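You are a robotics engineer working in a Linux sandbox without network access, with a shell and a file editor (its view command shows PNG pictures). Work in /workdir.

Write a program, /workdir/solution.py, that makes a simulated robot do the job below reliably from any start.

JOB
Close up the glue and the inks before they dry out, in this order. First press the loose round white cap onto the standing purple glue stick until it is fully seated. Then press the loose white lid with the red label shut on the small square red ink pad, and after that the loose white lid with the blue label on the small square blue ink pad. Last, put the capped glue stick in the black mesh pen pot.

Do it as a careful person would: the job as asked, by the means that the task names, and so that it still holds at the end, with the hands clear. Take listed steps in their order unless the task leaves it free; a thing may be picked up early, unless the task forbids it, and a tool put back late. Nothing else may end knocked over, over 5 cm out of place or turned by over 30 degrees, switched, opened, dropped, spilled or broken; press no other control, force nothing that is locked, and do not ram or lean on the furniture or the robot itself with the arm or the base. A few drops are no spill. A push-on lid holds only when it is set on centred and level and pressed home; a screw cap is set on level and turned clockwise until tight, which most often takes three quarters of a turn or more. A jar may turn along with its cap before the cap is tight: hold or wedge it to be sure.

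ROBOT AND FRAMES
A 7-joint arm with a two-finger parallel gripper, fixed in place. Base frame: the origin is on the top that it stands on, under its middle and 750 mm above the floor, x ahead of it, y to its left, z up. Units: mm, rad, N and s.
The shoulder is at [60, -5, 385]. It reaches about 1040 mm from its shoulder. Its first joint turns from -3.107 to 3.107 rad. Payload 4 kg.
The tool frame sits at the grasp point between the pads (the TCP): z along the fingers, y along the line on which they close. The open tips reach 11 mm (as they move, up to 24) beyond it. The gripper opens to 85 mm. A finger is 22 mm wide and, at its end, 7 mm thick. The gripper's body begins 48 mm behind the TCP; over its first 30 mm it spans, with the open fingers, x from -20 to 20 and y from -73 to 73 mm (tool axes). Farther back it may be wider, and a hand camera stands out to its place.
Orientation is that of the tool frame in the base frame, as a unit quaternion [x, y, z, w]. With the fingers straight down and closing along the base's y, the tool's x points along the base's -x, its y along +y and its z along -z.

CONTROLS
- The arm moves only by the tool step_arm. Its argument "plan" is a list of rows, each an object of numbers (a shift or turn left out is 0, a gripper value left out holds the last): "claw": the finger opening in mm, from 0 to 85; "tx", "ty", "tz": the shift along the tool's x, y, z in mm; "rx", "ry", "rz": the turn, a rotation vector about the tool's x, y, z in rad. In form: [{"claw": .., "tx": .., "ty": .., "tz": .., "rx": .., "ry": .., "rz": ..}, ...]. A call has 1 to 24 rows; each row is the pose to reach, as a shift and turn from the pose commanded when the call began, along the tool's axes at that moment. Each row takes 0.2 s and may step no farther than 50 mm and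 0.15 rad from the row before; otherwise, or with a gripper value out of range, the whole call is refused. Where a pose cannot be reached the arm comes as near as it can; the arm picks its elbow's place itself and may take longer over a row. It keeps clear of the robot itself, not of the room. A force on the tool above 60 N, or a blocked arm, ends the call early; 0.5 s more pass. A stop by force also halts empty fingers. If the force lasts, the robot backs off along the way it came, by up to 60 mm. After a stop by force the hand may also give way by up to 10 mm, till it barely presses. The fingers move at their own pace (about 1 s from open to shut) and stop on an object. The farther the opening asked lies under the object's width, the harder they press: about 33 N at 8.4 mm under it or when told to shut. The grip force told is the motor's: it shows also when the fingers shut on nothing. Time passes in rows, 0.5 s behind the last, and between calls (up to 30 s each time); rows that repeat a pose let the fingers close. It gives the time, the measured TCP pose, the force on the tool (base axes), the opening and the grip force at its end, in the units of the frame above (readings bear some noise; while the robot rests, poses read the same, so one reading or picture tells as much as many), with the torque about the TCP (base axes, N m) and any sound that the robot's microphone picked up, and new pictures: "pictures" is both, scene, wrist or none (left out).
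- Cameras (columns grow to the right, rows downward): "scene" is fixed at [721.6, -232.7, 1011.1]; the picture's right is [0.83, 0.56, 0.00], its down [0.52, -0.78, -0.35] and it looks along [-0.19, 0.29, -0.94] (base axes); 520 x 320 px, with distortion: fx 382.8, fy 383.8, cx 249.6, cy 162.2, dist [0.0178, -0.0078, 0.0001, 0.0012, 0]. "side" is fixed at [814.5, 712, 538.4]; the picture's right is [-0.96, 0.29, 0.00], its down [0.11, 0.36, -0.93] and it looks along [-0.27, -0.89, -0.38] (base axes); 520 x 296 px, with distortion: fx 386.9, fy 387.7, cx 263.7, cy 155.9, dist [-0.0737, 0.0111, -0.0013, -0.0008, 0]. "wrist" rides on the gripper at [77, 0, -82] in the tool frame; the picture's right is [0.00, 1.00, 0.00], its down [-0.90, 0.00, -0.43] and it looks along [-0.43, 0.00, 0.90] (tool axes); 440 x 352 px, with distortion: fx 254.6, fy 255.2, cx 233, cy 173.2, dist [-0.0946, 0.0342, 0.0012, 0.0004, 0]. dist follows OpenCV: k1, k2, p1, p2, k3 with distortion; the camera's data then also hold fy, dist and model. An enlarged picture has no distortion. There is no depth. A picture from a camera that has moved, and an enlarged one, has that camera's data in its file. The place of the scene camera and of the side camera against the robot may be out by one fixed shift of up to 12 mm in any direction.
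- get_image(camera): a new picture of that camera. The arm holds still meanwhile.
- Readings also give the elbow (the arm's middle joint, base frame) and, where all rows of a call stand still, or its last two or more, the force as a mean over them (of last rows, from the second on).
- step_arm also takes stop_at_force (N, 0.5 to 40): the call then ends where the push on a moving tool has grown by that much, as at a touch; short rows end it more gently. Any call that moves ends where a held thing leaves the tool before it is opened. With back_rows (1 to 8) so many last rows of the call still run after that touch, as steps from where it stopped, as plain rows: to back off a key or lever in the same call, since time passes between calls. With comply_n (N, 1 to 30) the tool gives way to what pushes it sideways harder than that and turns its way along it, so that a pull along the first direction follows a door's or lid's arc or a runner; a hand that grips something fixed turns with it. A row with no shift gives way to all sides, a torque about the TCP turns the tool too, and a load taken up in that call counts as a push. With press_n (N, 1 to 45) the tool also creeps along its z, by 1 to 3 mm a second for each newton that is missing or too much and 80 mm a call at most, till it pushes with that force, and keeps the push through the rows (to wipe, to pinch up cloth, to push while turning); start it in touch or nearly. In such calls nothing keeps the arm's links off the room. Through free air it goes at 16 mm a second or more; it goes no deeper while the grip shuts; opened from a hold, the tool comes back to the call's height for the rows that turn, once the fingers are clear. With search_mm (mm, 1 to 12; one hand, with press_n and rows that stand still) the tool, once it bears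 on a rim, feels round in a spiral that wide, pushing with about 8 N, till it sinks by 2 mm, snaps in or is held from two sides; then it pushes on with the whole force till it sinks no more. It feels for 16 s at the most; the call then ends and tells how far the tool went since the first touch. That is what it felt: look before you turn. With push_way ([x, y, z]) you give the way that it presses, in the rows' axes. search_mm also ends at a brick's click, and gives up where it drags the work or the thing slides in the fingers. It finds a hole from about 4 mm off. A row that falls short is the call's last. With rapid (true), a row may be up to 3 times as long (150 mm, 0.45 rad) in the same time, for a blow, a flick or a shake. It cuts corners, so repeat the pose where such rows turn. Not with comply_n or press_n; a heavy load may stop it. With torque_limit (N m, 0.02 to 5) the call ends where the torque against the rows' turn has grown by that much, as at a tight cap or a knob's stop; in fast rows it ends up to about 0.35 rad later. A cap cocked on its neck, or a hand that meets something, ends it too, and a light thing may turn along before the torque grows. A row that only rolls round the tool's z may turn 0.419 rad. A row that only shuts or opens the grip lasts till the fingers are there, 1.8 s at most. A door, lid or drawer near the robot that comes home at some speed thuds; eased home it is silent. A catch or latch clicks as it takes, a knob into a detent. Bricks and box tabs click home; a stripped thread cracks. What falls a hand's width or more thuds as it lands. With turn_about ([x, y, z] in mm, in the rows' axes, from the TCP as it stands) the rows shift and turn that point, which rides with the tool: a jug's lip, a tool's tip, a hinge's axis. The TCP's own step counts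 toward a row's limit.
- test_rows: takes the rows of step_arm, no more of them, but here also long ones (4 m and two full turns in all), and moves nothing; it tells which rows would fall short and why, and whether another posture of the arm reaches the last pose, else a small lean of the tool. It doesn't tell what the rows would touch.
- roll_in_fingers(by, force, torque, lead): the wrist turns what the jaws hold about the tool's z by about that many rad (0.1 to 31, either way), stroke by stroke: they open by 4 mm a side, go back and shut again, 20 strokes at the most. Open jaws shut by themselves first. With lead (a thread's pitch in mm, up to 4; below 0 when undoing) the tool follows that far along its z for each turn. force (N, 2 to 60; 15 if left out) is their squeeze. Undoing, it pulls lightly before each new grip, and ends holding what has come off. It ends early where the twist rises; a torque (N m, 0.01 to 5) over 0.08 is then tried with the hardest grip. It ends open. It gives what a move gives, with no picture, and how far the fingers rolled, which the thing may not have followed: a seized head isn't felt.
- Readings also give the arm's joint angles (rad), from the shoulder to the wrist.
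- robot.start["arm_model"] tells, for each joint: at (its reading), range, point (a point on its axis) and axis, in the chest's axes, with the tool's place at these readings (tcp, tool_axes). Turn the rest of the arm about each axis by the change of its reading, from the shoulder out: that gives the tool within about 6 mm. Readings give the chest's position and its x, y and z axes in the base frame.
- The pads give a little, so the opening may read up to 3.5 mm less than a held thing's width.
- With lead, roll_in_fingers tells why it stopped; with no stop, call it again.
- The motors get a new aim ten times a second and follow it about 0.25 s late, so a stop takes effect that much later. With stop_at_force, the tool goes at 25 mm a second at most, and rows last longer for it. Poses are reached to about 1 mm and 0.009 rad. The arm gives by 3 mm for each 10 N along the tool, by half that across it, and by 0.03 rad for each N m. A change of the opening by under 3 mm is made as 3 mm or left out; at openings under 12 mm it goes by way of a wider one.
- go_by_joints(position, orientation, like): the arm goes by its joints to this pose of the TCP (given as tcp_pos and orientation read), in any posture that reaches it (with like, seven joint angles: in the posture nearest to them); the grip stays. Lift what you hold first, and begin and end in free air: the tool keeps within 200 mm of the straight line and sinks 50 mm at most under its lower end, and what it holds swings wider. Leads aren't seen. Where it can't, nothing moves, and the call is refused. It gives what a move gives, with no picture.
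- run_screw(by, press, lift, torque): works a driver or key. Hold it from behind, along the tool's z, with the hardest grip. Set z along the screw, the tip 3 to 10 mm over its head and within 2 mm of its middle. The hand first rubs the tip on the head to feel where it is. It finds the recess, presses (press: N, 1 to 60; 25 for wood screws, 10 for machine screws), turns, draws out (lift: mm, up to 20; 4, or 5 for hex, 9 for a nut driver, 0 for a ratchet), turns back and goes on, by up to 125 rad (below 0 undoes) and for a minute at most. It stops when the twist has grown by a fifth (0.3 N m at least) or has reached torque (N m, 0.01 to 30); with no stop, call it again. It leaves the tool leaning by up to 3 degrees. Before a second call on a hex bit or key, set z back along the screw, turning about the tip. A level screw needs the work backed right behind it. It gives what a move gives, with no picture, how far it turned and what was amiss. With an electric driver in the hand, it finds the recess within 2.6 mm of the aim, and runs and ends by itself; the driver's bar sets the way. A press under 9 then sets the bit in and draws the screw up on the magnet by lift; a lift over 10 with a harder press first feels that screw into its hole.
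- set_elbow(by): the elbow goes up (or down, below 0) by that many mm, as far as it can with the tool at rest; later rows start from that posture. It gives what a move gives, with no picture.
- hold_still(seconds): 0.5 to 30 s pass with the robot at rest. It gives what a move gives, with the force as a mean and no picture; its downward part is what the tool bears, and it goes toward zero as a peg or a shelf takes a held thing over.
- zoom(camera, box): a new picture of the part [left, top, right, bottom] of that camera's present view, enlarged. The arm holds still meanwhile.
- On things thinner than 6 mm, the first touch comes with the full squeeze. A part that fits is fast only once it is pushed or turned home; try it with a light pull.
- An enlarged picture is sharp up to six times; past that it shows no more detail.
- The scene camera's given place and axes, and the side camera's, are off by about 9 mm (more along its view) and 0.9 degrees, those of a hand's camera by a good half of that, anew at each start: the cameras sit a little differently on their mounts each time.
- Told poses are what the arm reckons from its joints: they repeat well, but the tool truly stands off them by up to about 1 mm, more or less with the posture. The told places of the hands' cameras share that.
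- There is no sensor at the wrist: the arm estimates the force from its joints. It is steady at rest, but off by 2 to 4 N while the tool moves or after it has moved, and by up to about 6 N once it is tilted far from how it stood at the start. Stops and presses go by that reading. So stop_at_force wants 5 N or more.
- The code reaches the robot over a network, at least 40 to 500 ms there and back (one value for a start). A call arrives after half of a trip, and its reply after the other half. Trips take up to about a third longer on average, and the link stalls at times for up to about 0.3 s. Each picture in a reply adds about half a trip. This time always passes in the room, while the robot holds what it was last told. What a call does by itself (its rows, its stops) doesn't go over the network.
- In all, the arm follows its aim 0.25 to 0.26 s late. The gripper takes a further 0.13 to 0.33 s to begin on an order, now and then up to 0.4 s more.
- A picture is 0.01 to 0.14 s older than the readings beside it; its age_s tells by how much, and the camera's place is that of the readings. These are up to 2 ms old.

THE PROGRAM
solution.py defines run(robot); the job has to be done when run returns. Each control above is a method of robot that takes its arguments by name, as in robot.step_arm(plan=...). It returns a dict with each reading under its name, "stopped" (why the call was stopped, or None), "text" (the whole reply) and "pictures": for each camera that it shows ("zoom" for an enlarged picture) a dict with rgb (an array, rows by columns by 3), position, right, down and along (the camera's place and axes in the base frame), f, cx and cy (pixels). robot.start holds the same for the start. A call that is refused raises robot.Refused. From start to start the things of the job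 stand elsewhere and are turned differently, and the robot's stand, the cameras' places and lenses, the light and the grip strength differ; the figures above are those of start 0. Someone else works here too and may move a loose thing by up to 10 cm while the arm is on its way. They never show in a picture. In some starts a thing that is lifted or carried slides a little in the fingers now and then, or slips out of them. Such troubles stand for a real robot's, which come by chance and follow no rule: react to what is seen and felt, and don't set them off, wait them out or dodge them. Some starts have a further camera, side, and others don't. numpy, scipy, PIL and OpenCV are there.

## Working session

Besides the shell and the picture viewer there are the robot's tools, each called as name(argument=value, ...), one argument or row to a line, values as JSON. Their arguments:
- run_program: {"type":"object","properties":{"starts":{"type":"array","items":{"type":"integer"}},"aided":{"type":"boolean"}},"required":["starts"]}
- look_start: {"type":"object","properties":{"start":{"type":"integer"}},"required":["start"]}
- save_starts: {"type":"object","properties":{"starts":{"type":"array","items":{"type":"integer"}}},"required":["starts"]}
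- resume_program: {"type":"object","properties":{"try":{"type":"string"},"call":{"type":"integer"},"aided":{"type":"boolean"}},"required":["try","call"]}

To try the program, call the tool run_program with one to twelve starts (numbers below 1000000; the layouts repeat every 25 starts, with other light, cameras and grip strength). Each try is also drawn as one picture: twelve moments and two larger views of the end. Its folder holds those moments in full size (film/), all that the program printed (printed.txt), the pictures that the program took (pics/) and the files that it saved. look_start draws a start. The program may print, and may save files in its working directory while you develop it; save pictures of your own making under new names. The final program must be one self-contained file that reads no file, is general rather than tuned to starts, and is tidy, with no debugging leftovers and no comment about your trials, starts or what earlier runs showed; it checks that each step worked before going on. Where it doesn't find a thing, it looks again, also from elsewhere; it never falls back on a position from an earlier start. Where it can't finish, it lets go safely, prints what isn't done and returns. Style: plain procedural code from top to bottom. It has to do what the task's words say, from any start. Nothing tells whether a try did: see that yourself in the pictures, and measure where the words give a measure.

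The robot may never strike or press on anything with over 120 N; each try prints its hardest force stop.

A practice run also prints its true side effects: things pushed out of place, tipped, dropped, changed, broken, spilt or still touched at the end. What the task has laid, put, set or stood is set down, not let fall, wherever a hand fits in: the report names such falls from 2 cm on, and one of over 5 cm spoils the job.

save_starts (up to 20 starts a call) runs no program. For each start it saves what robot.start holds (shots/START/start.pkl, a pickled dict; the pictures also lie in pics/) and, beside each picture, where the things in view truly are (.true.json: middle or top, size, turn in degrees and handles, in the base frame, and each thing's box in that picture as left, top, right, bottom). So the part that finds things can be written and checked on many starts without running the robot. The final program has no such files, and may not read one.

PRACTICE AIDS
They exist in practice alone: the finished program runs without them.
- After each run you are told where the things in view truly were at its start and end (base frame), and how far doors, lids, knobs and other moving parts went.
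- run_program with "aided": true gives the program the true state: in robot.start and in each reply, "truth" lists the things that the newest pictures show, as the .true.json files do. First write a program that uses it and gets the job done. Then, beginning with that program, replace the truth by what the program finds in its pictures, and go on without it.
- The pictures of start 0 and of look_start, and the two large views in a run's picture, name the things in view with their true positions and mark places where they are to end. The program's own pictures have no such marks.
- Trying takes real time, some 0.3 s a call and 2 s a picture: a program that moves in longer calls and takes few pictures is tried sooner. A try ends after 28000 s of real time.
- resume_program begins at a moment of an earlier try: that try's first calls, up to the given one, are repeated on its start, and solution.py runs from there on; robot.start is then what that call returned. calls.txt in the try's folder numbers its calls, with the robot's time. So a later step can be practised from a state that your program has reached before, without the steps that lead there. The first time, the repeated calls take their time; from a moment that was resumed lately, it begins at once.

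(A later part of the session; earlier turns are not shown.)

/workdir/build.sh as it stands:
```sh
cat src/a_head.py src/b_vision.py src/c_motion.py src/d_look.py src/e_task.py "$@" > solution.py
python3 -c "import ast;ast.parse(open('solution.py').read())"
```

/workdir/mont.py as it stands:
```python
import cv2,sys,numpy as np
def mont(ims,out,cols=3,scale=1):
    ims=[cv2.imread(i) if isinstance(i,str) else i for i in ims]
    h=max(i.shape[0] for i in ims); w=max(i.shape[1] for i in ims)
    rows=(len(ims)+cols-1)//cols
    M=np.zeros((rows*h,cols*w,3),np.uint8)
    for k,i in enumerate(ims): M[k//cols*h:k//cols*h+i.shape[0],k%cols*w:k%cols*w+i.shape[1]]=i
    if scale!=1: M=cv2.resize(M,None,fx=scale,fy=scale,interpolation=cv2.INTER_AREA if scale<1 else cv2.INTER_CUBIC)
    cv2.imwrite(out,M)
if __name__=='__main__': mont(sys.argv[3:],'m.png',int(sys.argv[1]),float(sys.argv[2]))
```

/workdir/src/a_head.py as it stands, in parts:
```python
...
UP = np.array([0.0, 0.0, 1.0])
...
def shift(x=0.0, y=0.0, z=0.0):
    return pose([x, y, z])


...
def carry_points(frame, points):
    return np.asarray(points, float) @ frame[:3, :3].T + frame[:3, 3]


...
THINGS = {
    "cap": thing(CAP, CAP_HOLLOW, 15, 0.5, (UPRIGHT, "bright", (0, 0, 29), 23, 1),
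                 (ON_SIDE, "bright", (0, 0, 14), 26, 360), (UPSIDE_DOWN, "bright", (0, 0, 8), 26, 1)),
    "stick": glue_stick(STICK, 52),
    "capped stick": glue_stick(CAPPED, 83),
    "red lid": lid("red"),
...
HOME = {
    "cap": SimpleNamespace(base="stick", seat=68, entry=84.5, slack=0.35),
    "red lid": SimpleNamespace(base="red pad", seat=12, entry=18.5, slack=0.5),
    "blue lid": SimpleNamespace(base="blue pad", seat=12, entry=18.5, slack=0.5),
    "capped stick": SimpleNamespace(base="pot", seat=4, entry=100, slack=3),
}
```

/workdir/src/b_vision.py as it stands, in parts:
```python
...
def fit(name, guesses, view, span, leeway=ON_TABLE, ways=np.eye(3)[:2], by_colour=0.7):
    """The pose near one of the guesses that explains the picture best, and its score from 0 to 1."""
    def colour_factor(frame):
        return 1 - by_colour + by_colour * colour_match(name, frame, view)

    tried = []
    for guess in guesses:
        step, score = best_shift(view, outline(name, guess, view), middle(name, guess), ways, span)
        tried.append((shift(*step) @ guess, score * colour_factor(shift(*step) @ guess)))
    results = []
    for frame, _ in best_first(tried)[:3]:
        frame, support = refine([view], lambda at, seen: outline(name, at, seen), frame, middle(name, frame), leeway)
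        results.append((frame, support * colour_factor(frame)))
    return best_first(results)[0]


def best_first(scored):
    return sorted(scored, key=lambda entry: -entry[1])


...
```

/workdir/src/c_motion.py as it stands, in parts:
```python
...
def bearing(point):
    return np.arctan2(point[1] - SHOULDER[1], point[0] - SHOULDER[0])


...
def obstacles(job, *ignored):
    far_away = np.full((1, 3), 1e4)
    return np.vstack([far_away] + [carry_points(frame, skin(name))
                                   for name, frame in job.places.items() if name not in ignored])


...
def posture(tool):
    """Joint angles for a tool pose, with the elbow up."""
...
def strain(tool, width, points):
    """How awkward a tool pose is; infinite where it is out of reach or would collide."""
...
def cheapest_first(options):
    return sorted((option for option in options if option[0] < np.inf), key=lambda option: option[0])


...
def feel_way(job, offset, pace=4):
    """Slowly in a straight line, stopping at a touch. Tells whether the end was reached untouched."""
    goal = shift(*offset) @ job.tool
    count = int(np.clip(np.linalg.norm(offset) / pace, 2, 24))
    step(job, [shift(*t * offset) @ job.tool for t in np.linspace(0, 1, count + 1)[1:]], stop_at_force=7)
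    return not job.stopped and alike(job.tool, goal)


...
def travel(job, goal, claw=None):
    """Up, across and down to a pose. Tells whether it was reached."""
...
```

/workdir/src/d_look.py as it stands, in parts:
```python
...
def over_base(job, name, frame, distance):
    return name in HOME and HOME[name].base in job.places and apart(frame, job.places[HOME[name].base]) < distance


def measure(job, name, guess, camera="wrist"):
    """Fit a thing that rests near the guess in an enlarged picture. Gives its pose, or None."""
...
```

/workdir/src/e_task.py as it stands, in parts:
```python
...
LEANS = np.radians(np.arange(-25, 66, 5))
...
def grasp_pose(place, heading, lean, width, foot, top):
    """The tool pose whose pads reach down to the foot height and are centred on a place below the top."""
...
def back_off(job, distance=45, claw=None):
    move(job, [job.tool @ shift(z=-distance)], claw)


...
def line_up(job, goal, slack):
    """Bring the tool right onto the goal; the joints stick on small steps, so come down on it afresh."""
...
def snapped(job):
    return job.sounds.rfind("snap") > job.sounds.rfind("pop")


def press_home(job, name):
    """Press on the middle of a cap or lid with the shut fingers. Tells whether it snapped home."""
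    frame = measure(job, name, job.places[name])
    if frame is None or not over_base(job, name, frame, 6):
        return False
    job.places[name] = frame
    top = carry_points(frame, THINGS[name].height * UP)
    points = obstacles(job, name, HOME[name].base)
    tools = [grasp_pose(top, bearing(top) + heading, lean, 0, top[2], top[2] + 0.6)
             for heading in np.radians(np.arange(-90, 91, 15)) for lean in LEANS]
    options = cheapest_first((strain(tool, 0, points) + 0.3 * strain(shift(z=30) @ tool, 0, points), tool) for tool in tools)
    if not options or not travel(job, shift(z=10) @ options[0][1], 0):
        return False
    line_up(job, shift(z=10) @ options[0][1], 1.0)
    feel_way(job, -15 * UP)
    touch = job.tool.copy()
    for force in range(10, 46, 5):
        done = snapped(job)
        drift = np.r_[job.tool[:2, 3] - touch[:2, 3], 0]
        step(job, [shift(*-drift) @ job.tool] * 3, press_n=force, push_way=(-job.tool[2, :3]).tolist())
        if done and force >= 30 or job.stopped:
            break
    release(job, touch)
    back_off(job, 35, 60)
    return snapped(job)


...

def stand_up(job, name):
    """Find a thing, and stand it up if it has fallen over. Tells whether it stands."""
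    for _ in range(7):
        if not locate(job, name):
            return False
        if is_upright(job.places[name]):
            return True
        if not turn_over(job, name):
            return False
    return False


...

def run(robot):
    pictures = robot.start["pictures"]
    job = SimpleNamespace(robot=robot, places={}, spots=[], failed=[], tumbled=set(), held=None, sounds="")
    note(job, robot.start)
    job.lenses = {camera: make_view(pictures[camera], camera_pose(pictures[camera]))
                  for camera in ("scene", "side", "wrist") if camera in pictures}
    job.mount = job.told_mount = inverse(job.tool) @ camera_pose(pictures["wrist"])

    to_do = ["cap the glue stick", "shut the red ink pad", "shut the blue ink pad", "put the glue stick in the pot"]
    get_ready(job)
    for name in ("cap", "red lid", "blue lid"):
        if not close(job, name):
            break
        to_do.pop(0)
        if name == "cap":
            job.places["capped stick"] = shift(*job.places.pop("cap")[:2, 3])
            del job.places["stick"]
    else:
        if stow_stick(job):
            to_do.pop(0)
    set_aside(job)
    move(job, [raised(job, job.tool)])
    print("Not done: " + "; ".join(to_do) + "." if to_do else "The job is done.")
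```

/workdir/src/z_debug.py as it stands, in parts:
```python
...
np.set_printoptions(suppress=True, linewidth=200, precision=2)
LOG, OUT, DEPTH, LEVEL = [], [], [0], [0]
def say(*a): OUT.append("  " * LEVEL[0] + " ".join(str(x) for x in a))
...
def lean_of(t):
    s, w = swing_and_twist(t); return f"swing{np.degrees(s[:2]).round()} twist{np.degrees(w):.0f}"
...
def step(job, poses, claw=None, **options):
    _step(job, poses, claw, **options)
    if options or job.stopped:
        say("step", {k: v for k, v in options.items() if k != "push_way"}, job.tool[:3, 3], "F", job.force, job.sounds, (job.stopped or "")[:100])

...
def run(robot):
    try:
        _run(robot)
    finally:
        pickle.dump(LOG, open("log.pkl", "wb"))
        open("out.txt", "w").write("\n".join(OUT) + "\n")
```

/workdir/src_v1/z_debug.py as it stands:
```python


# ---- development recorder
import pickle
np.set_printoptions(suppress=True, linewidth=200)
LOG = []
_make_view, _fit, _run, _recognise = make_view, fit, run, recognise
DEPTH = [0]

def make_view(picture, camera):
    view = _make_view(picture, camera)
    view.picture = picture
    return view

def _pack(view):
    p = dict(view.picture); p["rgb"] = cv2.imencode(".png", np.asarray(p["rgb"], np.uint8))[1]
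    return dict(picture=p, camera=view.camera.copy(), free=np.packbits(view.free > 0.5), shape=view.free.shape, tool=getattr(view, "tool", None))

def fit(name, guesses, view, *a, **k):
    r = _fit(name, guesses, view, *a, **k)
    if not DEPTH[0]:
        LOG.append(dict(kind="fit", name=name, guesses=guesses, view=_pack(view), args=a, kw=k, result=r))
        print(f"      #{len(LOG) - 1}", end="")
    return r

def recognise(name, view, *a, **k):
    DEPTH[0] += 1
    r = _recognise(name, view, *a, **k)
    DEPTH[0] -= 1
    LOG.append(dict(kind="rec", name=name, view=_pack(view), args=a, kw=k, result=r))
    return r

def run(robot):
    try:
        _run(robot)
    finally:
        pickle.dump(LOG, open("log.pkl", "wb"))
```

resume_program(
  try="015_start2",
  call=103,
)

```text
start 2: the program ran to its end; ended at 190 s after 16 calls; force stops 1, the hardest at 74 N; side effects: none; picture: runs/017_start2/film.png
truly, at the start (base frame, mm): purple glue stick middle [372.0, 45.0, 44.0], turned -101.0 degrees; red ink pad middle [977.0, 95.0, 10.0], turned -171.0 degrees; blue ink pad middle [793.0, -97.0, 10.0], turned 120.0 degrees; pen pot middle [280.0, 45.0, 49.0], turned -40.0 degrees; kraft card offcut middle [240.0, 425.0, 0.0], its own corners [[200.0, 431.0, 0.0], [255.0, 388.0, 0.0], [280.0, 419.0, 0.0], [225.0, 462.0, 0.0]], 100% lying open; brown ink pad lid middle [538.0, 522.0, 18.0], turned 33.0 degrees; brown ink pad middle [538.0, 522.0, 10.0], turned 33.0 degrees; red marker middle [425.0, 623.0, 6.0], turned 93.0 degrees; gift box roof middle [240.0, 651.0, 69.0], turned to -0.0 degrees (shut 0.0, open 200.0); white card scrap middle [589.0, 283.0, 0.0], its own corners [[535.0, 241.0, 0.0], [643.0, 241.0, 0.0],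 [644.0, 325.0, 0.0], [536.0, 325.0, 0.0]], 100% lying open; red marker cap middle [483.0, 628.0, 7.0], turned 93.0 degrees; woof word stamp middle [165.0, 265.0, 10.0], turned 180.0 degrees; brown marker middle [431.0, 655.0, 6.0], turned 86.0 degrees; stamping platform lid middle [160.0, 245.0, 14.0], turned to -0.3 degrees (shut 0.0, open 180.0); gold ink pad lid middle [628.0, 556.0, 18.0], turned -21.0 degrees; brown marker cap middle [489.0, 653.0, 7.0], turned 86.0 degrees
truly, at the end (base frame, mm): purple glue stick middle [372.0, 45.0, 44.0], turned -101.0 degrees; red ink pad middle [990.0, 97.0, 10.0], turned -166.0 degrees; blue ink pad middle [793.0, -97.0, 10.0], turned 120.0 degrees; pen pot middle [280.0, 45.0, 49.0], turned -40.0 degrees; red ink pad lid middle [990.0, 97.0, 18.0], turned 8.0 degrees; stamp scrubbing pad middle [1010.0, 220.0, 7.0], turned 0.0 degrees; blue ink pad lid middle [860.0, 10.0, 6.0], turned 0.0 degrees; stamp case lid middle [1015.0, 369.0, 16.0], turned to -0.0 degrees (shut 0.0, open 178.0); stamp case middle [1015.0, 367.0, 5.0], turned 0.0 degrees; bone stamp middle [973.0, 390.0, 6.0], turned 0.0 degrees; stamp cleaner mister middle [1175.0, 350.0, 50.0], turned 0.0 degrees; small acrylic block middle [720.0, 286.0, 12.0], turned 5.0 degrees; black ink pad middle [803.0, 380.0, 11.0], turned -19.0 degrees; black ink pad lid middle [803.0, 380.0, 6.0], turned -19.0 degrees; heat tool middle [1300.0, 272.0, 25.0], turned 0.0 degrees; dog stamp middle [701.0, 372.0, 19.0], turned 0.0 degrees
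truly, parts that move: gift box roof turns from 0 (shut) to 200 (open) degrees: -0 at the start, -0 to -0 on the way, -0 at the end; stamping platform lid turns from 0 (shut) to 180 (open) degrees: -0.3 at the start, -0.3 to -0.3 on the way, -0.3 at the end; stamp case lid turns from 0 (shut) to 178 (open) degrees: -0 at the start, -0 to -0 on the way, -0 at the end
touch [969.8  93.3  49.7] [-2.  -0.4  5.7]
[10, 20, 40, 20, 10, 0] [ 0.7 -0.4 -1.5] [-1.1 -1.5  5.3] heard: snap None
up [-1.9 -0.8  3.3] [-0.6  0.   0.8] heard: snap None
touch [969.1  93.4  48.8] [-0.3 -2.3  0.6]
[10, 20, 40, 40, 20, 10, 0] [-1.2  0.2 -0.2] [ 0.7 -1.4  1.7] heard: snap None
up [-0.6 -0.3  9.2] [ 1.2 -1.7  0. ] heard: snap None
touch [969.7  93.   48.4] [-1.5 -1.   4.7]
[10, 20, 55, 55, 20, 10, 0] [ 0.5 -0.2  0. ] [ 1.8 -0.9  5.1] heard: snap None
up [-1.1 -0.1  5. ] [-0.2 -1.1  0.1] heard: snap None
touch [969.7  92.7  49. ] [ 0.  -1.7  1.1]
[10, 25, 70, 70, 25, 10, 0] [-1.5  0.4 -0.2] [ 0.3 -0.5  0. ] heard: snap None
up [-1.3 -0.1  9.4] [-0.8 -1.1 -0.6] heard: snap None
touch [970.1  92.6  48.7] [-0.8 -1.1  3.6]
[15, 45, 90, 90, 45, 10, 0] [ 8.9  0.1 -1.2] [-1.1 -1.7  4.3] heard: snap stopped in row 4: the force on the tool passed its limit at 74 N (the readings are from after the stop); the commanded pose is now the measured one
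up [8.4 0.  5. ] [ 0.3 -1.  -0.2] heard: snap None
```

```bash
cd /workdir && python3 - <<'EOF'
import re
p='src/e_task.py'; s=open(p).read()
old=s[s.index('def press_home(job, name):'):s.index('def stand_up(job, name):')]
new='''def push_down(job):
    """From just above a thing, press on it ever harder without dragging it, until it has snapped; then ease off."""
    rest = job.force[2]
    feel_way(job, -15 * UP)
    touch, depth, home = job.tool, np.zeros(3), False
    while not home and depth[2] > -24 and job.force[2] - rest < 45 and touch[2, 3] - job.tool[2, 3] < 6:
        home = snapped(job)
        push = np.r_[0.8 * (touch[:2, 3] - job.tool[:2, 3]), -3]
        step(job, [shift(*push) @ job.tool])
        depth += push
        if job.stopped:
            depth[:], home = 0, True
    # Far out the arm is soft and counts as blocked if it leans in longer, so more force comes in short strokes.
    for force in (36, 50):
        if not home and not snapped(job) and 15 < job.force[2] - rest < force - 5:
            extra = depth * (force / (job.force[2] - rest) - 1)
            step(job, [shift(*extra * t) @ job.tool for t in (0.5, 1, 1, 0.5, 0)])
            if job.stopped:
                depth[:], home = 0, True
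    step(job, [shift(*-depth * t) @ job.tool for t in (0.25, 0.5, 0.75, 1)] + [shift(*z * UP - depth) @ job.tool for z in (4, 8, 16)])


def press_home(job, name):
    """Press on the middle of a cap or lid with the shut fingers. Tells whether it snapped home."""
    frame = measure(job, name, job.places[name])
    if frame is None or not over_base(job, name, frame, 6):
        return False
    job.places[name] = frame
    top = carry_points(frame, THINGS[name].height * UP)
    points = obstacles(job, name, HOME[name].base)
    tools = [grasp_pose(top, bearing(top) + heading, lean, 0, top[2], top[2] + 0.6)
             for heading in np.radians(np.arange(-90, 91, 15)) for lean in LEANS]
    options = cheapest_first((strain(tool, 0, points) + 0.3 * strain(shift(z=30) @ tool, 0, points), tool) for tool in tools)
    if not options or not travel(job, shift(z=10) @ options[0][1], 0):
        return False
    line_up(job, shift(z=10) @ options[0][1], 1.0)
    push_down(job)
    back_off(job, 35, 60)
    return snapped(job)


'''
s=s.replace(old,new); open(p,'w').write(s)

p='src/b_vision.py'; s=open(p).read()
s=s.replace('''    for frame, _ in best_first(tried)[:3]:
''','''    for frame in [frame for frame, _ in best_first(tried)[:3]] + guesses[:1]:
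''')
open(p,'w').write(s)

p='src/z_debug.py'; s=open(p).read()
s=s.replace('''    if options or job.stopped:
''','''    JOINTS.append(f"{len(OUT)} {job.tool[:3, 3]} {lean_of(job.tool)} {np.array(job.joints)} | {posture(job.tool)} {job.held or ''}")
    if options or job.stopped or job.force[2] > 8:
''').replace("LOG, OUT, DEPTH, LEVEL = [], [], [0], [0]","LOG, OUT, DEPTH, LEVEL, JOINTS = [], [], [0], [0], []")
s=s.replace('''        open("out.txt", "w")''','''        open("joints.txt", "w").write("\\n".join(JOINTS) + "\\n")
        open("out.txt", "w")''')
s=s.replace('''def run(robot):
    try:''','''def run(robot):
    gbj = robot.go_by_joints
    def spy(**k):
        try: return gbj(**k)
        except robot.Refused as e:
            say("REFUSED", e); raise
    robot.go_by_joints = spy
    try:''')
open(p,'w').write(s)
EOF
sh build.sh src/z_debug.py
```

```text
(no output)
```

run_program(
  starts=[14,27,13,7,3,8],
)

```text
start 14: the program ran to its end; ended at 207 s after 173 calls; force stops 0; side effects: none; picture: runs/018_start14/film.png
truly, at the start (base frame, mm): purple glue stick middle [340.0, 227.0, 44.0], turned 166.0 degrees; red ink pad middle [712.0, 170.0, 10.0], turned 13.0 degrees; blue ink pad middle [914.0, -90.0, 10.0], turned 42.0 degrees; pen pot middle [331.0, 113.0, 49.0], turned -40.0 degrees; brown ink pad lid middle [538.0, 522.0, 18.0], turned 33.0 degrees; kraft card offcut middle [240.0, 425.0, 0.0], its own corners [[200.0, 431.0, 0.0], [255.0, 388.0, 0.0], [280.0, 419.0, 0.0], [225.0, 462.0, 0.0]], 100% lying open; brown ink pad middle [538.0, 522.0, 10.0], turned 33.0 degrees; white card scrap middle [589.0, 283.0, 0.0], its own corners [[535.0, 241.0, 0.0], [643.0, 241.0, 0.0], [644.0, 325.0, 0.0],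 [536.0, 325.0, 0.0]], 100% lying open; woof word stamp middle [165.0, 265.0, 10.0], turned 180.0 degrees; red marker middle [425.0, 623.0, 6.0], turned 93.0 degrees; stamping platform lid middle [160.0, 245.0, 14.0], turned to -0.3 degrees (shut 0.0, open 180.0); gift box roof middle [240.0, 651.0, 69.0], turned to -0.0 degrees (shut 0.0, open 200.0); stamping platform middle [160.0, 249.0, 9.0], turned 0.0 degrees; red marker cap middle [483.0, 628.0, 7.0], turned 93.0 degrees; gold ink pad lid middle [628.0, 556.0, 18.0], turned -21.0 degrees; dog stamp middle [701.0, 372.0, 19.0], turned 0.0 degrees
truly, at the end (base frame, mm): purple glue stick middle [331.0, 112.0, 48.0], turned 158.0 degrees; red ink pad middle [712.0, 170.0, 10.0], turned 13.0 degrees; blue ink pad middle [916.0, -91.0, 10.0], turned 42.0 degrees; pen pot middle [331.0, 113.0, 49.0], turned -40.0 degrees; purple glue stick cap middle [331.0, 112.0, 87.0], turned 5.0 degrees; stamping platform lid middle [160.0, 245.0, 14.0], turned to -0.3 degrees (shut 0.0, open 180.0); woof word stamp middle [165.0, 265.0, 10.0], turned 180.0 degrees; stamping platform middle [160.0, 249.0, 9.0], turned 0.0 degrees; white card scrap middle [589.0, 283.0, 0.0], its own corners [[535.0, 241.0, 0.0], [643.0, 241.0, 0.0], [644.0, 325.0, 0.0], [536.0, 325.0, 0.0]], 100% lying open; kraft card offcut middle [240.0, 425.0, 0.0], its own corners [[200.0, 431.0, 0.0], [255.0, 388.0, 0.0], [280.0, 419.0, 0.0], [225.0, 462.0, 0.0]], 100% lying open; red ink pad lid middle [712.0, 170.0, 18.0], turned 13.0 degrees
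truly, parts that move: stamping platform lid turns from 0 (shut) to 180 (open) degrees: -0.3 at the start, -0.3 to -0.3 on the way, -0.3 at the end; gift box roof turns from 0 (shut) to 200 (open) degrees: -0 at the start, -0 to -0 on the way, -0 at the end; stamp case lid turns from 0 (shut) to 178 (open) degrees: -0 at the start, -0 to -0 on the way, -0 at the end
The job is done.

start 27: the program ran to its end; ended at 204 s after 168 calls; force stops 0; side effects: none; picture: runs/018_start27/film.png
truly, at the start (base frame, mm): purple glue stick middle [372.0, 45.0, 44.0], turned -101.0 degrees; red ink pad middle [977.0, 95.0, 10.0], turned -171.0 degrees; blue ink pad middle [793.0, -97.0, 10.0], turned 120.0 degrees; pen pot middle [280.0, 45.0, 49.0], turned -40.0 degrees; purple glue stick cap middle [640.0, 100.0, 15.0], turned 0.0 degrees; white card scrap middle [589.0, 283.0, 0.0], its own corners [[535.0, 241.0, 0.0], [643.0, 241.0, 0.0], [644.0, 325.0, 0.0], [536.0, 325.0, 0.0]], 100% lying open; small acrylic block middle [720.0, 286.0, 12.0], turned 5.0 degrees; dog stamp middle [701.0, 372.0, 19.0], turned 0.0 degrees; large acrylic block middle [703.0, 373.0, 9.0], turned -180.0 degrees
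truly, at the end (base frame, mm): purple glue stick middle [279.0, 44.0, 48.0], turned -94.0 degrees; red ink pad middle [978.0, 94.0, 10.0], turned -171.0 degrees; blue ink pad middle [792.0, -97.0, 10.0], turned 120.0 degrees; pen pot middle [280.0, 45.0, 49.0], turned -40.0 degrees; purple glue stick cap middle [279.0, 44.0, 87.0], turned -8.0 degrees; stamping platform lid middle [160.0, 245.0, 14.0], turned to -0.3 degrees (shut 0.0, open 180.0); stamping platform middle [160.0, 249.0, 9.0], turned 0.0 degrees; woof word stamp middle [165.0, 265.0, 10.0], turned 180.0 degrees; white card scrap middle [589.0, 283.0, 0.0], its own corners [[535.0, 241.0, 0.0], [643.0, 241.0, 0.0], [644.0, 325.0, 0.0], [536.0, 325.0, 0.0]], 100% lying open
truly, parts that move: stamping platform lid turns from 0 (shut) to 180 (open) degrees: -0.3 at the start, -0.3 to -0.3 on the way, -0.3 at the end; stamp case lid turns from 0 (shut) to 178 (open) degrees: -0 at the start, -0 to -0 on the way, -0 at the end
The job is done.

start 13: the program ran to its end; ended at 209 s after 167 calls; force stops 0; side effects: none; picture: runs/018_start13/film.png
truly, at the start (base frame, mm): purple glue stick middle [552.0, -160.0, 44.0], turned -152.0 degrees; red ink pad middle [699.0, -149.0, 10.0], turned -139.0 degrees; blue ink pad middle [589.0, 31.0, 10.0], turned -125.0 degrees; pen pot middle [1019.0, -69.0, 49.0], turned -31.0 degrees
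truly, at the end (base frame, mm): purple glue stick middle [1019.0, -69.0, 48.0], turned -109.0 degrees; red ink pad middle [700.0, -150.0, 10.0], turned -139.0 degrees; blue ink pad middle [590.0, 31.0, 10.0], turned -125.0 degrees; pen pot middle [1018.0, -70.0, 49.0], turned -32.0 degrees; purple glue stick cap middle [1019.0, -69.0, 87.0], turned 148.0 degrees; red ink pad lid middle [700.0, -150.0, 18.0], turned 131.0 degrees; stamping platform lid middle [1040.0, -245.0, 14.0], turned to -0.3 degrees (shut 0.0, open 180.0); stamping platform middle [1040.0, -249.0, 9.0], turned 180.0 degrees; woof word stamp middle [1035.0, -265.0, 10.0], turned 0.0 degrees; blue ink pad lid middle [590.0, 31.0, 18.0], turned 145.0 degrees; cream card middle [1230.0, -191.0, 0.0], its own corners [[1280.0, -150.0, 0.0], [1175.0, -157.0, 0.0], [1180.0, -231.0, 0.0], [1285.0, -224.0, 0.0]], 100% lying open; white card scrap middle [610.0, -283.0, 0.0], its own corners [[665.0, -242.0, 0.0], [557.0, -241.0, 0.0], [556.0, -325.0, 0.0], [664.0, -326.0, 0.0]], 100% lying open; kraft card offcut middle [960.0, -425.0, 0.0], its own corners [[1000.0, -431.0, 0.0], [945.0, -388.0, 0.0], [920.0, -420.0, 0.0], [975.0, -463.0, 0.0]], 100% lying open
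truly, parts that move: stamping platform lid turns from 0 (shut) to 180 (open) degrees: -0.3 at the start, -0.3 to -0.3 on the way, -0.3 at the end; stamp case lid turns from 0 (shut) to 178 (open) degrees: -0 at the start, -0 to -0 on the way, -0 at the end
The job is done.

start 7: the program ran to its end; ended at 180 s after 161 calls; force stops 0; side effects: none; picture: runs/018_start7/film.png
truly, at the start (base frame, mm): purple glue stick middle [342.0, -287.0, 44.0], turned -123.0 degrees; red ink pad middle [193.0, -599.0, 10.0], turned -61.0 degrees; blue ink pad middle [164.0, -426.0, 10.0], turned 120.0 degrees; pen pot middle [-2.0, -225.0, 49.0], turned 127.0 degrees; white card scrap middle [283.0, -389.0, 0.0], its own corners [[241.0, -335.0, 0.0], [241.0, -443.0, 0.0], [325.0, -444.0, 0.0], [325.0, -336.0, 0.0]], 100% lying open; dog stamp middle [372.0, -502.0, 19.0], turned -90.0 degrees; small acrylic block middle [286.0, -520.0, 12.0], turned -85.0 degrees; large acrylic block middle [373.0, -503.0, 9.0], turned 90.0 degrees; purple glue stick cap middle [100.0, -440.0, 15.0], turned -90.0 degrees; black ink pad middle [379.0, -603.0, 11.0], turned -109.0 degrees; black ink pad lid middle [379.0, -603.0, 6.0], turned -109.0 degrees; brown ink pad lid middle [522.0, -338.0, 18.0], turned -57.0 degrees; brown ink pad middle [522.0, -338.0, 10.0], turned -57.0 degrees; paw stamp middle [533.0, -525.0, 19.0], turned -90.0 degrees; gold ink pad lid middle [556.0, -428.0, 18.0], turned -111.0 degrees; square acrylic block middle [532.0, -525.0, 9.0], turned 90.0 degrees
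truly, at the end (base frame, mm): purple glue stick middle [-2.0, -224.0, 48.0], turned 177.0 degrees; red ink pad middle [193.0, -599.0, 10.0], turned -61.0 degrees; blue ink pad middle [164.0, -427.0, 10.0], turned 120.0 degrees; pen pot middle [-2.0, -225.0, 49.0], turned 127.0 degrees; purple glue stick cap middle [-2.0, -224.0, 87.0], turned -45.0 degrees; blue ink pad lid middle [164.0, -427.0, 18.0], turned -60.0 degrees; white card scrap middle [283.0, -389.0, 0.0], its own corners [[241.0, -335.0, 0.0], [241.0, -443.0, 0.0], [325.0, -444.0, 0.0], [325.0, -336.0, 0.0]], 100% lying open; stamping platform lid middle [245.0, 40.0, 14.0], turned to -0.3 degrees (shut 0.0, open 180.0)
truly, parts that move: stamping platform lid turns from 0 (shut) to 180 (open) degrees: -0.3 at the start, -0.3 to -0.3 on the way, -0.3 at the end; stamp case lid turns from 0 (shut) to 178 (open) degrees: -0 at the start, -0 to -0 on the way, -0 at the end
The job is done.

start 3: the program ran to its end; ended at 279 s after 226 calls; force stops 0; side effects: none; picture: runs/018_start3/film.png
truly, at the start (base frame, mm): purple glue stick middle [787.0, 84.0, 44.0], turned -33.0 degrees; red ink pad middle [437.0, 40.0, 10.0], turned -168.0 degrees; blue ink pad middle [563.0, 108.0, 10.0], turned 103.0 degrees; pen pot middle [798.0, -384.0, 49.0], turned 129.0 degrees; blue ink pad lid middle [340.0, -10.0, 6.0], turned 180.0 degrees; purple glue stick cap middle [560.0, -100.0, 15.0], turned 180.0 degrees
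truly, at the end (base frame, mm): purple glue stick middle [788.0, 84.0, 44.0], turned -33.0 degrees; red ink pad middle [438.0, 40.0, 10.0], turned -168.0 degrees; blue ink pad middle [564.0, 108.0, 10.0], turned 103.0 degrees; pen pot middle [798.0, -384.0, 49.0], turned 129.0 degrees; white card scrap middle [610.0, -283.0, 0.0], its own corners [[665.0, -242.0, 0.0], [557.0, -241.0, 0.0], [556.0, -325.0, 0.0], [664.0, -326.0, 0.0]], 100% lying open; brown ink pad lid middle [662.0, -522.0, 18.0], turned -147.0 degrees; brown ink pad middle [662.0, -522.0, 10.0], turned -147.0 degrees; dog stamp middle [498.0, -372.0, 19.0], turned 180.0 degrees; large acrylic block middle [497.0, -373.0, 9.0], turned 0.0 degrees; small acrylic block middle [480.0, -286.0, 12.0], turned -175.0 degrees; gold ink pad lid middle [572.0, -556.0, 18.0], turned 159.0 degrees; gold ink pad middle [572.0, -556.0, 10.0], turned 159.0 degrees; kraft card offcut middle [960.0, -425.0, 0.0], its own corners [[1000.0, -431.0, 0.0], [945.0, -388.0, 0.0], [920.0, -420.0, 0.0], [975.0, -463.0, 0.0]], 100% lying open; red marker cap middle [717.0, -628.0, 7.0], turned -87.0 degrees; paw stamp middle [475.0, -533.0, 19.0], turned 180.0 degrees; red marker middle [775.0, -624.0, 6.0], turned -87.0 degrees
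truly, parts that move: stamp case lid turns from 0 (shut) to 178 (open) degrees: -0 at the start, -0 to -0 on the way, -0 at the end; stamping platform lid turns from 0 (shut) to 180 (open) degrees: -0.3 at the start, -0.3 to -0.3 on the way, -0.3 at the end
Not done: put the glue stick in the pot.

start 8: the program ran to its end; ended at 262 s after 235 calls; force stops 0; side effects: none; picture: runs/018_start8/film.png
truly, at the start (base frame, mm): purple glue stick middle [581.0, 42.0, 44.0], turned 55.0 degrees; red ink pad middle [319.0, 157.0, 10.0], turned -99.0 degrees; blue ink pad middle [405.0, -102.0, 10.0], turned -134.0 degrees; pen pot middle [280.0, -31.0, 49.0], turned 88.0 degrees; blue ink pad lid middle [660.0, 10.0, 6.0], turned 0.0 degrees; purple glue stick cap middle [440.0, 100.0, 15.0], turned 0.0 degrees; red ink pad lid middle [670.0, 150.0, 6.0], turned 0.0 degrees
truly, at the end (base frame, mm): purple glue stick middle [280.0, -31.0, 48.0], turned 47.0 degrees; red ink pad middle [319.0, 157.0, 10.0], turned -97.0 degrees; blue ink pad middle [406.0, -103.0, 10.0], turned -134.0 degrees; pen pot middle [280.0, -31.0, 49.0], turned 89.0 degrees; purple glue stick cap middle [280.0, -31.0, 87.0], turned -42.0 degrees; blue ink pad lid middle [406.0, -103.0, 18.0], turned -44.0 degrees; red ink pad lid middle [319.0, 157.0, 18.0], turned -9.0 degrees; white card scrap middle [389.0, 283.0, 0.0], its own corners [[335.0, 241.0, 0.0], [443.0, 241.0, 0.0], [444.0, 325.0, 0.0], [336.0, 325.0, 0.0]], 100% lying open; small acrylic block middle [520.0, 286.0, 12.0], turned 5.0 degrees
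truly, parts that move: stamp case lid turns from 0 (shut) to 178 (open) degrees: -0 at the start, -0 to -0 on the way, -0 at the end; stamping platform lid turns from 0 (shut) to 180 (open) degrees: -0.3 at the start, -0.3 to -0.3 on the way, -0.3 at the end; mister pump head slides from 0 (shut) to 5 (open) mm: -0 at the start, -0 to -0 on the way, -0 at the end
The cap has slipped out of the fingers.
The cap has slipped out of the fingers.
The red lid has slipped out of the fingers.
The job is done.
```

```bash
cd /workdir && sed -n '/^stow_stick/,$p' runs/018_start3/out.txt | cut -c1-170 | head -70; echo; grep -n -E "REFUSED|go_by" runs/018_*/out.txt | cut -c1-250; echo; sed -n '/press_home blue lid/,/-> press_home/p' runs/018_start14/out.txt | cut -c1-120
```

```text
stow_stick 
  visit pot
    #107 rec pot | 0.56 [ 798.5 -383.5   -0. ] up1.00 yaw-0
    #108 fit pot W 0.68 c0.76 [ 798.9 -384.2    0.3] up1.00 yaw-8
   -> visit True
  visit capped stick
    #110 rec capped stick | 0.48 [789.5  84.3  -0.1] up1.00 yaw-0
    #111 fit capped stick W 0.52 c0.47 [789.   84.2  -0.2] up1.00 yaw0
    #112 rec capped stick | 0.52 [788.9  84.2  -0.2] up1.00 yaw0
   -> visit True
  take capped stick [784.1  83.7  99.9] up-0.91 yaw7 swing[ 0. 25.] twist-0 w25
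    #113 fit capped stick W 0.28 c0.00 [788.2  84.   -0.6] up1.00 yaw-8
    #114 rec capped stick
   -> take False 39.1
  stick_in_pot 
   -> stick_in_pot False
  visit pot
    #116 rec pot | 0.54 [ 799.2 -384.2   -0. ] up1.00 yaw0
    #117 fit pot W 0.68 c0.77 [ 798.7 -384.2    0.3] up1.00 yaw-0
   -> visit True
  visit capped stick
    #119 rec capped stick | 0.46 [789.4  84.7  -0.1] up1.00 yaw-0
    #120 fit capped stick W 0.52 c0.46 [788.9  84.2  -0.3] up1.00 yaw-0
    #121 rec capped stick | 0.52 [788.8  84.2  -0.2] up1.00 yaw-0
   -> visit True
  take capped stick [784.   83.7  99.8] up-0.91 yaw7 swing[-0. 25.] twist0 w25
    #122 fit capped stick W 0.27 c0.00 [788.3  84.1  -0.3] up1.00 yaw8
    #123 rec capped stick
   -> take False 38.8
  stick_in_pot 
   -> stick_in_pot False
  visit pot
    #125 rec pot | 0.54 [ 798.4 -383.9   -0.1] up1.00 yaw-0
    #126 fit pot W 0.68 c0.77 [ 798.8 -384.3    0.3] up1.00 yaw-0
   -> visit True
  visit capped stick
    #128 rec capped stick | 0.47 [789.4  84.5  -0.1] up1.00 yaw-0
    #129 fit capped stick W 0.52 c0.47 [788.9  84.1  -0.3] up1.00 yaw-0
    #130 rec capped stick | 0.32 [788.8  84.1  -0.1] up1.00 yaw0
   -> visit True
  take capped stick [784.   83.6  99.8] up-0.91 yaw7 swing[ 0. 25.] twist-0 w25
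    #131 fit capped stick W 0.28 c0.02 [788.4  84.2  -0.2] up1.00 yaw0
    #132 rec capped stick
   -> take False 38.8
  stick_in_pot 
   -> stick_in_pot False
  visit pot
    #134 rec pot | 0.57 [ 798.4 -383.9   -0.1] up1.00 yaw-0
    #135 fit pot W 0.68 c0.76 [ 798.6 -384.1    0.2] up1.00 yaw-0
   -> visit True
  visit capped stick
    #137 rec capped stick | 0.48 [789.5  84.7  -0.1] up1.00 yaw-0
    #138 fit capped stick W 0.52 c0.48 [788.9  84.3  -0.2] up1.00 yaw0
    #139 rec capped stick | 0.52 [788.9  84.3  -0.2] up1.00 yaw0
   -> visit True
  take capped stick [784.   83.7  99.9] up-0.91 yaw7 swing[-0. 25.] twist0 w25
    #140 fit capped stick W 0.34 c0.20 [788.3  84.2  -0.4] up1.00 yaw1
    #141 rec capped stick
   -> take False 39.5
  stick_in_pot 
   -> stick_in_pot False
  visit pot
    #143 rec pot | 0.55 [ 798.4 -383.9    0. ] up1.00 yaw-0
    #144 fit pot W 0.68 c0.76 [ 798.8 -384.4    0.4] up1.00 yaw-8
   -> visit True
  visit capped stick
    #146 rec capped stick | 0.46 [789.4  84.6  -0.1] up1.00 yaw0
    #147 fit capped stick W 0.51 c0.48 [788.8  84.2  -0.1] up1.00 yaw-0
    #148 rec capped stick | 0.51 [788.8  84.2  -0.1] up1.00 yaw-0
   -> visit True

runs/018_start8/out.txt:39:  go_by_joints [-2.447, 0.065, -1.634, 2.391, 0.574, 0.065, -0.52] [ 339.8 -287.8  340.4] up-0.76 yaw-46 [ 338.7 -286.9  340. ] up-0.76 yaw-46
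runs/018_start8/out.txt:40:    REFUSED it found no way there; nothing moved
runs/018_start8/out.txt:41:   -> go_by_joints True

  press_home blue lid
    #103 fit blue lid W 0.88 c0.91 [913.5 -90.3  13.3] up1.00 yaw-48
    line_up [ 0.83 -0.29 -0.22]
     -> line_up [ 0.83 -0.29 -0.22]
    step {'stop_at_force': 7} [912.  -90.7  50.7] F [-4.3 -1.2  8.3]  
    step {} [913.1 -91.   50.5] F [-5.5 -0.6 11.4]  
    step {} [913.1 -90.9  50.4] F [-5.3 -0.5 13.8]  
    step {} [913.  -90.9  50.4] F [-3.9 -0.6 14.9]  
    step {} [913.1 -91.   50.3] F [-6.1 -0.2 18.3]  
    step {} [913.1 -91.   50.2] F [-6.1 -0.4 20.8]  
    step {} [913.1 -91.   50.1] F [-6.  -0.6 23. ]  
    step {} [912.8 -91.   49.2] F [-7.4 -0.5 25.1] heard: snap 
    step {} [912.9 -91.   49.1] F [-8.4 -0.9 28.2] heard: snap 
   -> press_home True
```

```bash
cd /workdir && sed -n '/^close cap/,/^close blue/p' runs/018_start8/out.txt | cut -c1-170 | grep -v "step {} " 
```

```text
close cap
  visit stick
    #73 rec stick | 0.52 [581.1  42.1  -0.1] up1.00 yaw-0 | 0.15 [660.6   6.5  -0. ] up1.00 yaw0
    #74 fit stick W 0.68 c0.75 [581.1  41.6   0.1] up1.00 yaw0
   -> visit True
  visit cap
    #77 rec cap | 0.81 [440.1 100.2  -0. ] up1.00 yaw-0 | 0.26 [444.8 -14.3   0. ] up1.00 yaw-0
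    #78 fit cap W 0.90 c1.00 [440.   99.7  -0.2] up1.00 yaw8
   -> visit True
  take cap [440.   99.7  31.2] up-1.00 yaw15 swing[-0. -0.] twist-0 w25
    #79 fit cap W 0.84 c1.00 [439.9 100.1  -0.1] up1.00 yaw16
    step {'stop_at_force': 7} [440.7 100.4  30.8] F [ 0.2 -1.8  0.8]  
   -> take True 24.5
  set_on_base 
    aim_at_base 
     -> aim_at_base None
    set_aside 
   -> set_on_base False
  visit stick
    #81 rec stick | 0.55 [581.4  42.3  -0.1] up1.00 yaw-0 | 0.09 [453.5 -52.2  -0. ] up1.00 yaw-0
    #82 fit stick W 0.65 c0.76 [581.3  41.7   0.2] up1.00 yaw-8
   -> visit True
  visit cap
    #85 rec cap | 0.82 [451.9  89.1  -0. ] up1.00 yaw-0 | 0.73 [253.5  31.9  12.4] up0.00 yaw8
    #86 fit cap W 0.86 c1.00 [451.7  88.7  -0.2] up1.00 yaw-8
    #87 rec cap | 0.86 [451.7  88.7  -0.1] up1.00 yaw0 | 0.70 [452.2  88.8  28.5] up-1.00 yaw0
    #88 fit cap W 0.13 c1.00 [492.2  79.8  -0. ] up1.00 yaw8
   -> visit True
  take cap [451.7  88.7  31.2] up-1.00 yaw13 swing[0. 0.] twist0 w25
    #89 fit cap W 0.83 c1.00 [451.5  89.    0. ] up1.00 yaw0
    #90 rec cap | 0.83 [451.5  89.    0.1] up1.00 yaw0 | 0.65 [451.8  89.1  28.5] up-1.00 yaw0
    #91 fit cap W 0.83 c1.00 [451.5  89.    0. ] up1.00 yaw-8
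    step {'stop_at_force': 7} [451.9  88.7  31.9] F [ 0.4 -1.  -1.1]  
   -> take True 24.5
  set_on_base 
    aim_at_base 
     -> aim_at_base None
    set_aside 
   -> set_on_base False
  visit stick
    #93 rec stick | 0.52 [581.2  42.3  -0.1] up1.00 yaw-0 | 0.16 [658.2   8.7  -0. ] up1.00 yaw-0
    #94 fit stick W 0.67 c0.76 [581.1  41.8   0.1] up1.00 yaw-8
   -> visit True
  visit cap
    #97 rec cap | 0.84 [503.8  70.8  -0. ] up1.00 yaw-0 | 0.65 [664.1  20.8  12.5] up-0.00 yaw-91
    #98 fit cap W 0.88 c1.00 [503.4  70.3  -0.1] up1.00 yaw-8
    #99 rec cap | 0.87 [503.4  70.3  -0.1] up1.00 yaw0 | 0.66 [503.8  70.3  28.6] up-1.00 yaw0
    #100 fit cap W 0.17 c0.99 [512.8  68.6   0. ] up1.00 yaw-6
   -> visit True
  take cap [503.4  70.3  31.3] up-1.00 yaw24 swing[0. 0.] twist-15 w25
    #101 fit cap W 0.82 c1.00 [503.4  70.7  -0.1] up1.00 yaw-8
    #102 rec cap | 0.80 [503.5  70.7  -0. ] up1.00 yaw0 | 0.28 [485.9  64.5  12.5] up0.00 yaw110
    #103 fit cap W 0.82 c1.00 [503.4  70.7  -0.1] up1.00 yaw-8
    step {'stop_at_force': 7} [503.6  70.2  30.9] F [ 0.6 -0.4 -0.3]  
   -> take True 25.2
  set_on_base 
    aim_at_base 
      #104 fit stick W 0.59 c0.68 [580.9  41.9   0.3] up1.00 yaw0
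      #105 fit cap W 0.72 c0.40 [581.4  42.7  94.7] up1.00 yaw-30
      grip True [-0.41  0.02 -0.05] [ 0.1 -0.1  0. ] 25.2
     -> aim_at_base [581.5  41.9 100. ] up-1.00 yaw2 swing[0. 0.] twist2
    line_up [-0.41 -0.5  -0.36]
     -> line_up [0.19 0.   0.34]
    step {'stop_at_force': 7} [582.   41.9 113.5] F [ 0.9 -1.2  1.5]  stopped in row 6: the force on the tool changed by as much as was asked; the commanded pose now lies
    aim_at_base 
      #106 fit stick W 0.58 c0.68 [581.   41.9   0.1] up1.00 yaw-0
      #107 fit cap W 0.79 c0.40 [581.4  42.1  93.5] up1.00 yaw-30
      grip True [ 0.07 -0.02 -0.02] [ 0.1  0.1 -0. ] 25.2
     -> aim_at_base [581.6  41.9  99.8] up-1.00 yaw2 swing[ 0. -0.] twist2
    line_up [-0.03  0.09  0.68]
     -> line_up [-0.03  0.09  0.68]
    step {'stop_at_force': 7} [582.8  42.  113.4] F [-0.4 -1.6  0. ]  stopped in row 6: the force on the tool changed by as much as was asked; the commanded pose now lies
    aim_at_base 
      #108 fit stick W 0.59 c0.68 [581.1  41.8   0.3] up1.00 yaw8
      #109 fit cap W 0.71 c0.40 [581.4  41.4  94.3] up1.00 yaw-37
      grip True [-0.07 -0.    0.09] [ 0. -0. -0.] 25.2
     -> aim_at_base [581.8  41.8 100.1] up-1.00 yaw-5 swing[ 0. -0.] twist9
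    line_up [-0.18 -0.37 -0.3 ]
     -> line_up [ 0.22 -0.07  0.  ]
    step {'stop_at_force': 7} [582.2  42.1 100.9] F [-0.3 -1.3  0.4]  stopped in row 14: the force on the tool changed by as much as was asked; the commanded pose now lie
    let_go 
   -> set_on_base True
  press_home cap
    #110 fit cap W 0.85 c1.00 [582.5  42.   69.2] up1.00 yaw-45
    #111 rec cap
    #112 fit cap W 0.85 c1.00 [582.5  42.   69.3] up1.00 yaw-37
    #113 fit cap W 0.85 c1.00 [582.6  42.   69.3] up1.00 yaw8
    line_up [-0.77 -0.38  0.33]
     -> line_up [-0.77 -0.38  0.33]
    step {'stop_at_force': 7} [583.2  42.1 122.2] F [-1.7 -1.8  1.4]  stopped in row 3: the force on the tool changed by as much as was asked; the commanded pose now lies
   -> press_home True
 -> close True
close red lid
  visit red pad
    #116 rec red pad | 0.61 [319.3 157.4  -0.1] up1.00 yaw81
    #117 fit red pad W 0.78 c0.96 [319.2 156.6  -0.3] up1.00 yaw81
   -> visit True
  visit red lid
    #120 rec red lid | 0.67 [670.3 150.5  -0.1] up1.00 yaw0 | 0.67 [670.3 150.5  -0.1] up1.00 yaw0
    #121 fit red lid W 0.88 c0.91 [670.  150.   -0.2] up1.00 yaw0
   -> visit True
  take red lid [670.  150.   22.7] up-1.00 yaw0 swing[ 0. -0.] twist14 w50
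    #122 fit red lid W 0.85 c0.91 [669.8 149.8   0. ] up1.00 yaw0
    step {'stop_at_force': 7} [669.9 149.7  22.2] F [ 0.4 -1.8  0.4]  
   -> take True 50.0
  set_on_base 
    aim_at_base 
     -> aim_at_base None
    set_aside 
   -> set_on_base False
  visit red lid
    #125 rec red lid | 0.69 [372.2 169.5  -0.1] up1.00 yaw-4 | 0.32 [372.8 169.7  11.8] up-1.00 yaw-2
    #126 fit red lid W 0.87 c0.84 [372.2 169.2   0.1] up1.00 yaw-4
    #127 rec red lid | 0.85 [372.2 169.3   0.2] up1.00 yaw-4 | 0.30 [373.1 169.7  11.9] up-1.00 yaw-2
    #128 fit red lid W 0.22 c0.10 [319.  150.4   0. ] up1.00 yaw-10
   -> visit True
  take red lid [372.2 169.2  23. ] up-1.00 yaw-4 swing[ 0. -0.] twist32 w50
    #129 fit red lid W 0.78 c0.75 [371.4 169.3   0.1] up1.00 yaw-4
    #130 rec red lid | 0.79 [371.4 169.3   0.1] up1.00 yaw-4 | 0.18 [328.2 149.9  -0. ] up1.00 yaw-131
    #131 fit red lid W 0.78 c0.75 [371.4 169.3   0.1] up1.00 yaw-4
    step {'stop_at_force': 7} [371.7 169.   23.2] F [ 0.4 -0.9 -0.3]  
   -> take True 50.0
  set_on_base 
    aim_at_base 
      #132 fit red pad W 0.53 c0.97 [318.3 156.6   0.2] up1.00 yaw81
      #133 rec red pad | 0.15 [322.3 155.   -0. ] up1.00 yaw60
      #134 fit red lid W 0.94 c0.70 [318.1 155.8  27.6] up1.00 yaw-9
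      grip True [ 0.16 -0.04 -0.08] [ 0.   0.1 -0.2] 50.0
     -> aim_at_base [318.6 156.7  35.5] up-1.00 yaw-9 swing[ 0. -0.] twist40
    line_up [-0.3   0.74  0.28]
     -> line_up [ 0.5   0.04 -0.12]
    step {'stop_at_force': 7} [319.1 156.4  36.8] F [-0.8 -1.4  0.2]  stopped in row 5: the force on the tool changed by as much as was asked; the commanded pose now lies
    let_go 
   -> set_on_base True
  press_home red lid
    #135 fit red lid W 0.81 c0.85 [318.9 156.4  13.5] up1.00 yaw-9
    #136 rec red lid | 0.25 [309.8 160.6  -0.2] up1.00 yaw-9 | 0.25 [314.4 159.8  -0.2] up1.00 yaw-9
    #137 fit red lid W 0.81 c0.85 [318.9 156.4  13.5] up1.00 yaw-9
    #138 fit red lid W 0.82 c0.88 [319.  156.4  13.6] up1.00 yaw-9
    line_up [-0.37  0.02 -0.3 ]
     -> line_up [-0.37  0.02 -0.3 ]
    step {'stop_at_force': 7} [318.5 156.4  49.3] F [-0.5 -1.7  0.5]  stopped in row 3: the force on the tool changed by as much as was asked; the commanded pose now lies
   -> press_home True
 -> close True
close blue lid
```

```bash
cd /workdir && cat rep.py; python3 rep.py 2 1.4 018_start3:111,113,140 015_start5:116
```

```text
"""offline replay helpers"""
import pickle, sys, cv2, numpy as np
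from mont import mont
exec("".join(open(f"src/{f}.py").read() for f in ["a_head", "b_vision", "c_motion", "d_look"]))
np.set_printoptions(suppress=True, linewidth=200, precision=2)
def load(run): return pickle.load(open(f"runs/{run}/log.pkl", "rb"))
def unpack(v):
    p = dict(v["picture"]); p["rgb"] = cv2.imdecode(p["rgb"], 1)
    view = make_view(p, v["camera"]); view.raw = p["rgb"]
    view.free = np.unpackbits(v["free"])[:v["shape"][0] * v["shape"][1]].reshape(v["shape"]).astype(np.float32)
    if v["tool"] is not None: view.tool = v["tool"]
    return view
def draw(view, items, text="", scale=1, gamma=1.0):
    im = (255 * (view.raw[..., ::-1] / 255.) ** gamma).astype(np.uint8).copy()
    edge = cv2.morphologyEx((view.free > .5).astype(np.uint8), cv2.MORPH_GRADIENT, np.ones((2, 2))) > 0
    im[edge] = (255, 128, 0)
    if scale != 1: im = cv2.resize(im, None, fx=scale, fy=scale, interpolation=cv2.INTER_CUBIC)
    for k, (name, frame) in enumerate(items):
        for x, y in (project(view, outline(name, frame, view)[0]) + .5) * scale - .5:
            cv2.circle(im, (int(round(x * 16)), int(round(y * 16))), 14, [(0, 255, 0), (0, 0, 255), (0, 255, 255)][k % 3], -1, cv2.LINE_AA, 4)
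    cv2.putText(im, text, (4, 16), 0, .55, (0, 0, 0), 3); cv2.putText(im, text, (4, 16), 0, .55, (0, 255, 255), 1)
    return im
def show(entries, cols=3, scale=1, gamma=1.0, out="m.png"):
    ims = []
    for tag, e in entries:
        v = unpack(e["view"]); rs = [e["result"]] if e["kind"] == "fit" else e["result"][:3]
        ims.append(draw(v, [(e["name"], r[0]) for r in rs], f"{tag} {e['name']} " + " ".join(f"{r[1]:.2f}" for r in rs), gamma=gamma))
    mont(ims, out, cols, scale)
if __name__ == "__main__":
    es = []
    for a in sys.argv[3:]:
        run, ks = a.split(":"); L = load(run)
        es += [(f"{run[4:]}#{k}", L[int(k)]) for k in ks.split(",")]
    show(es, int(sys.argv[1]), float(sys.argv[2]))
```

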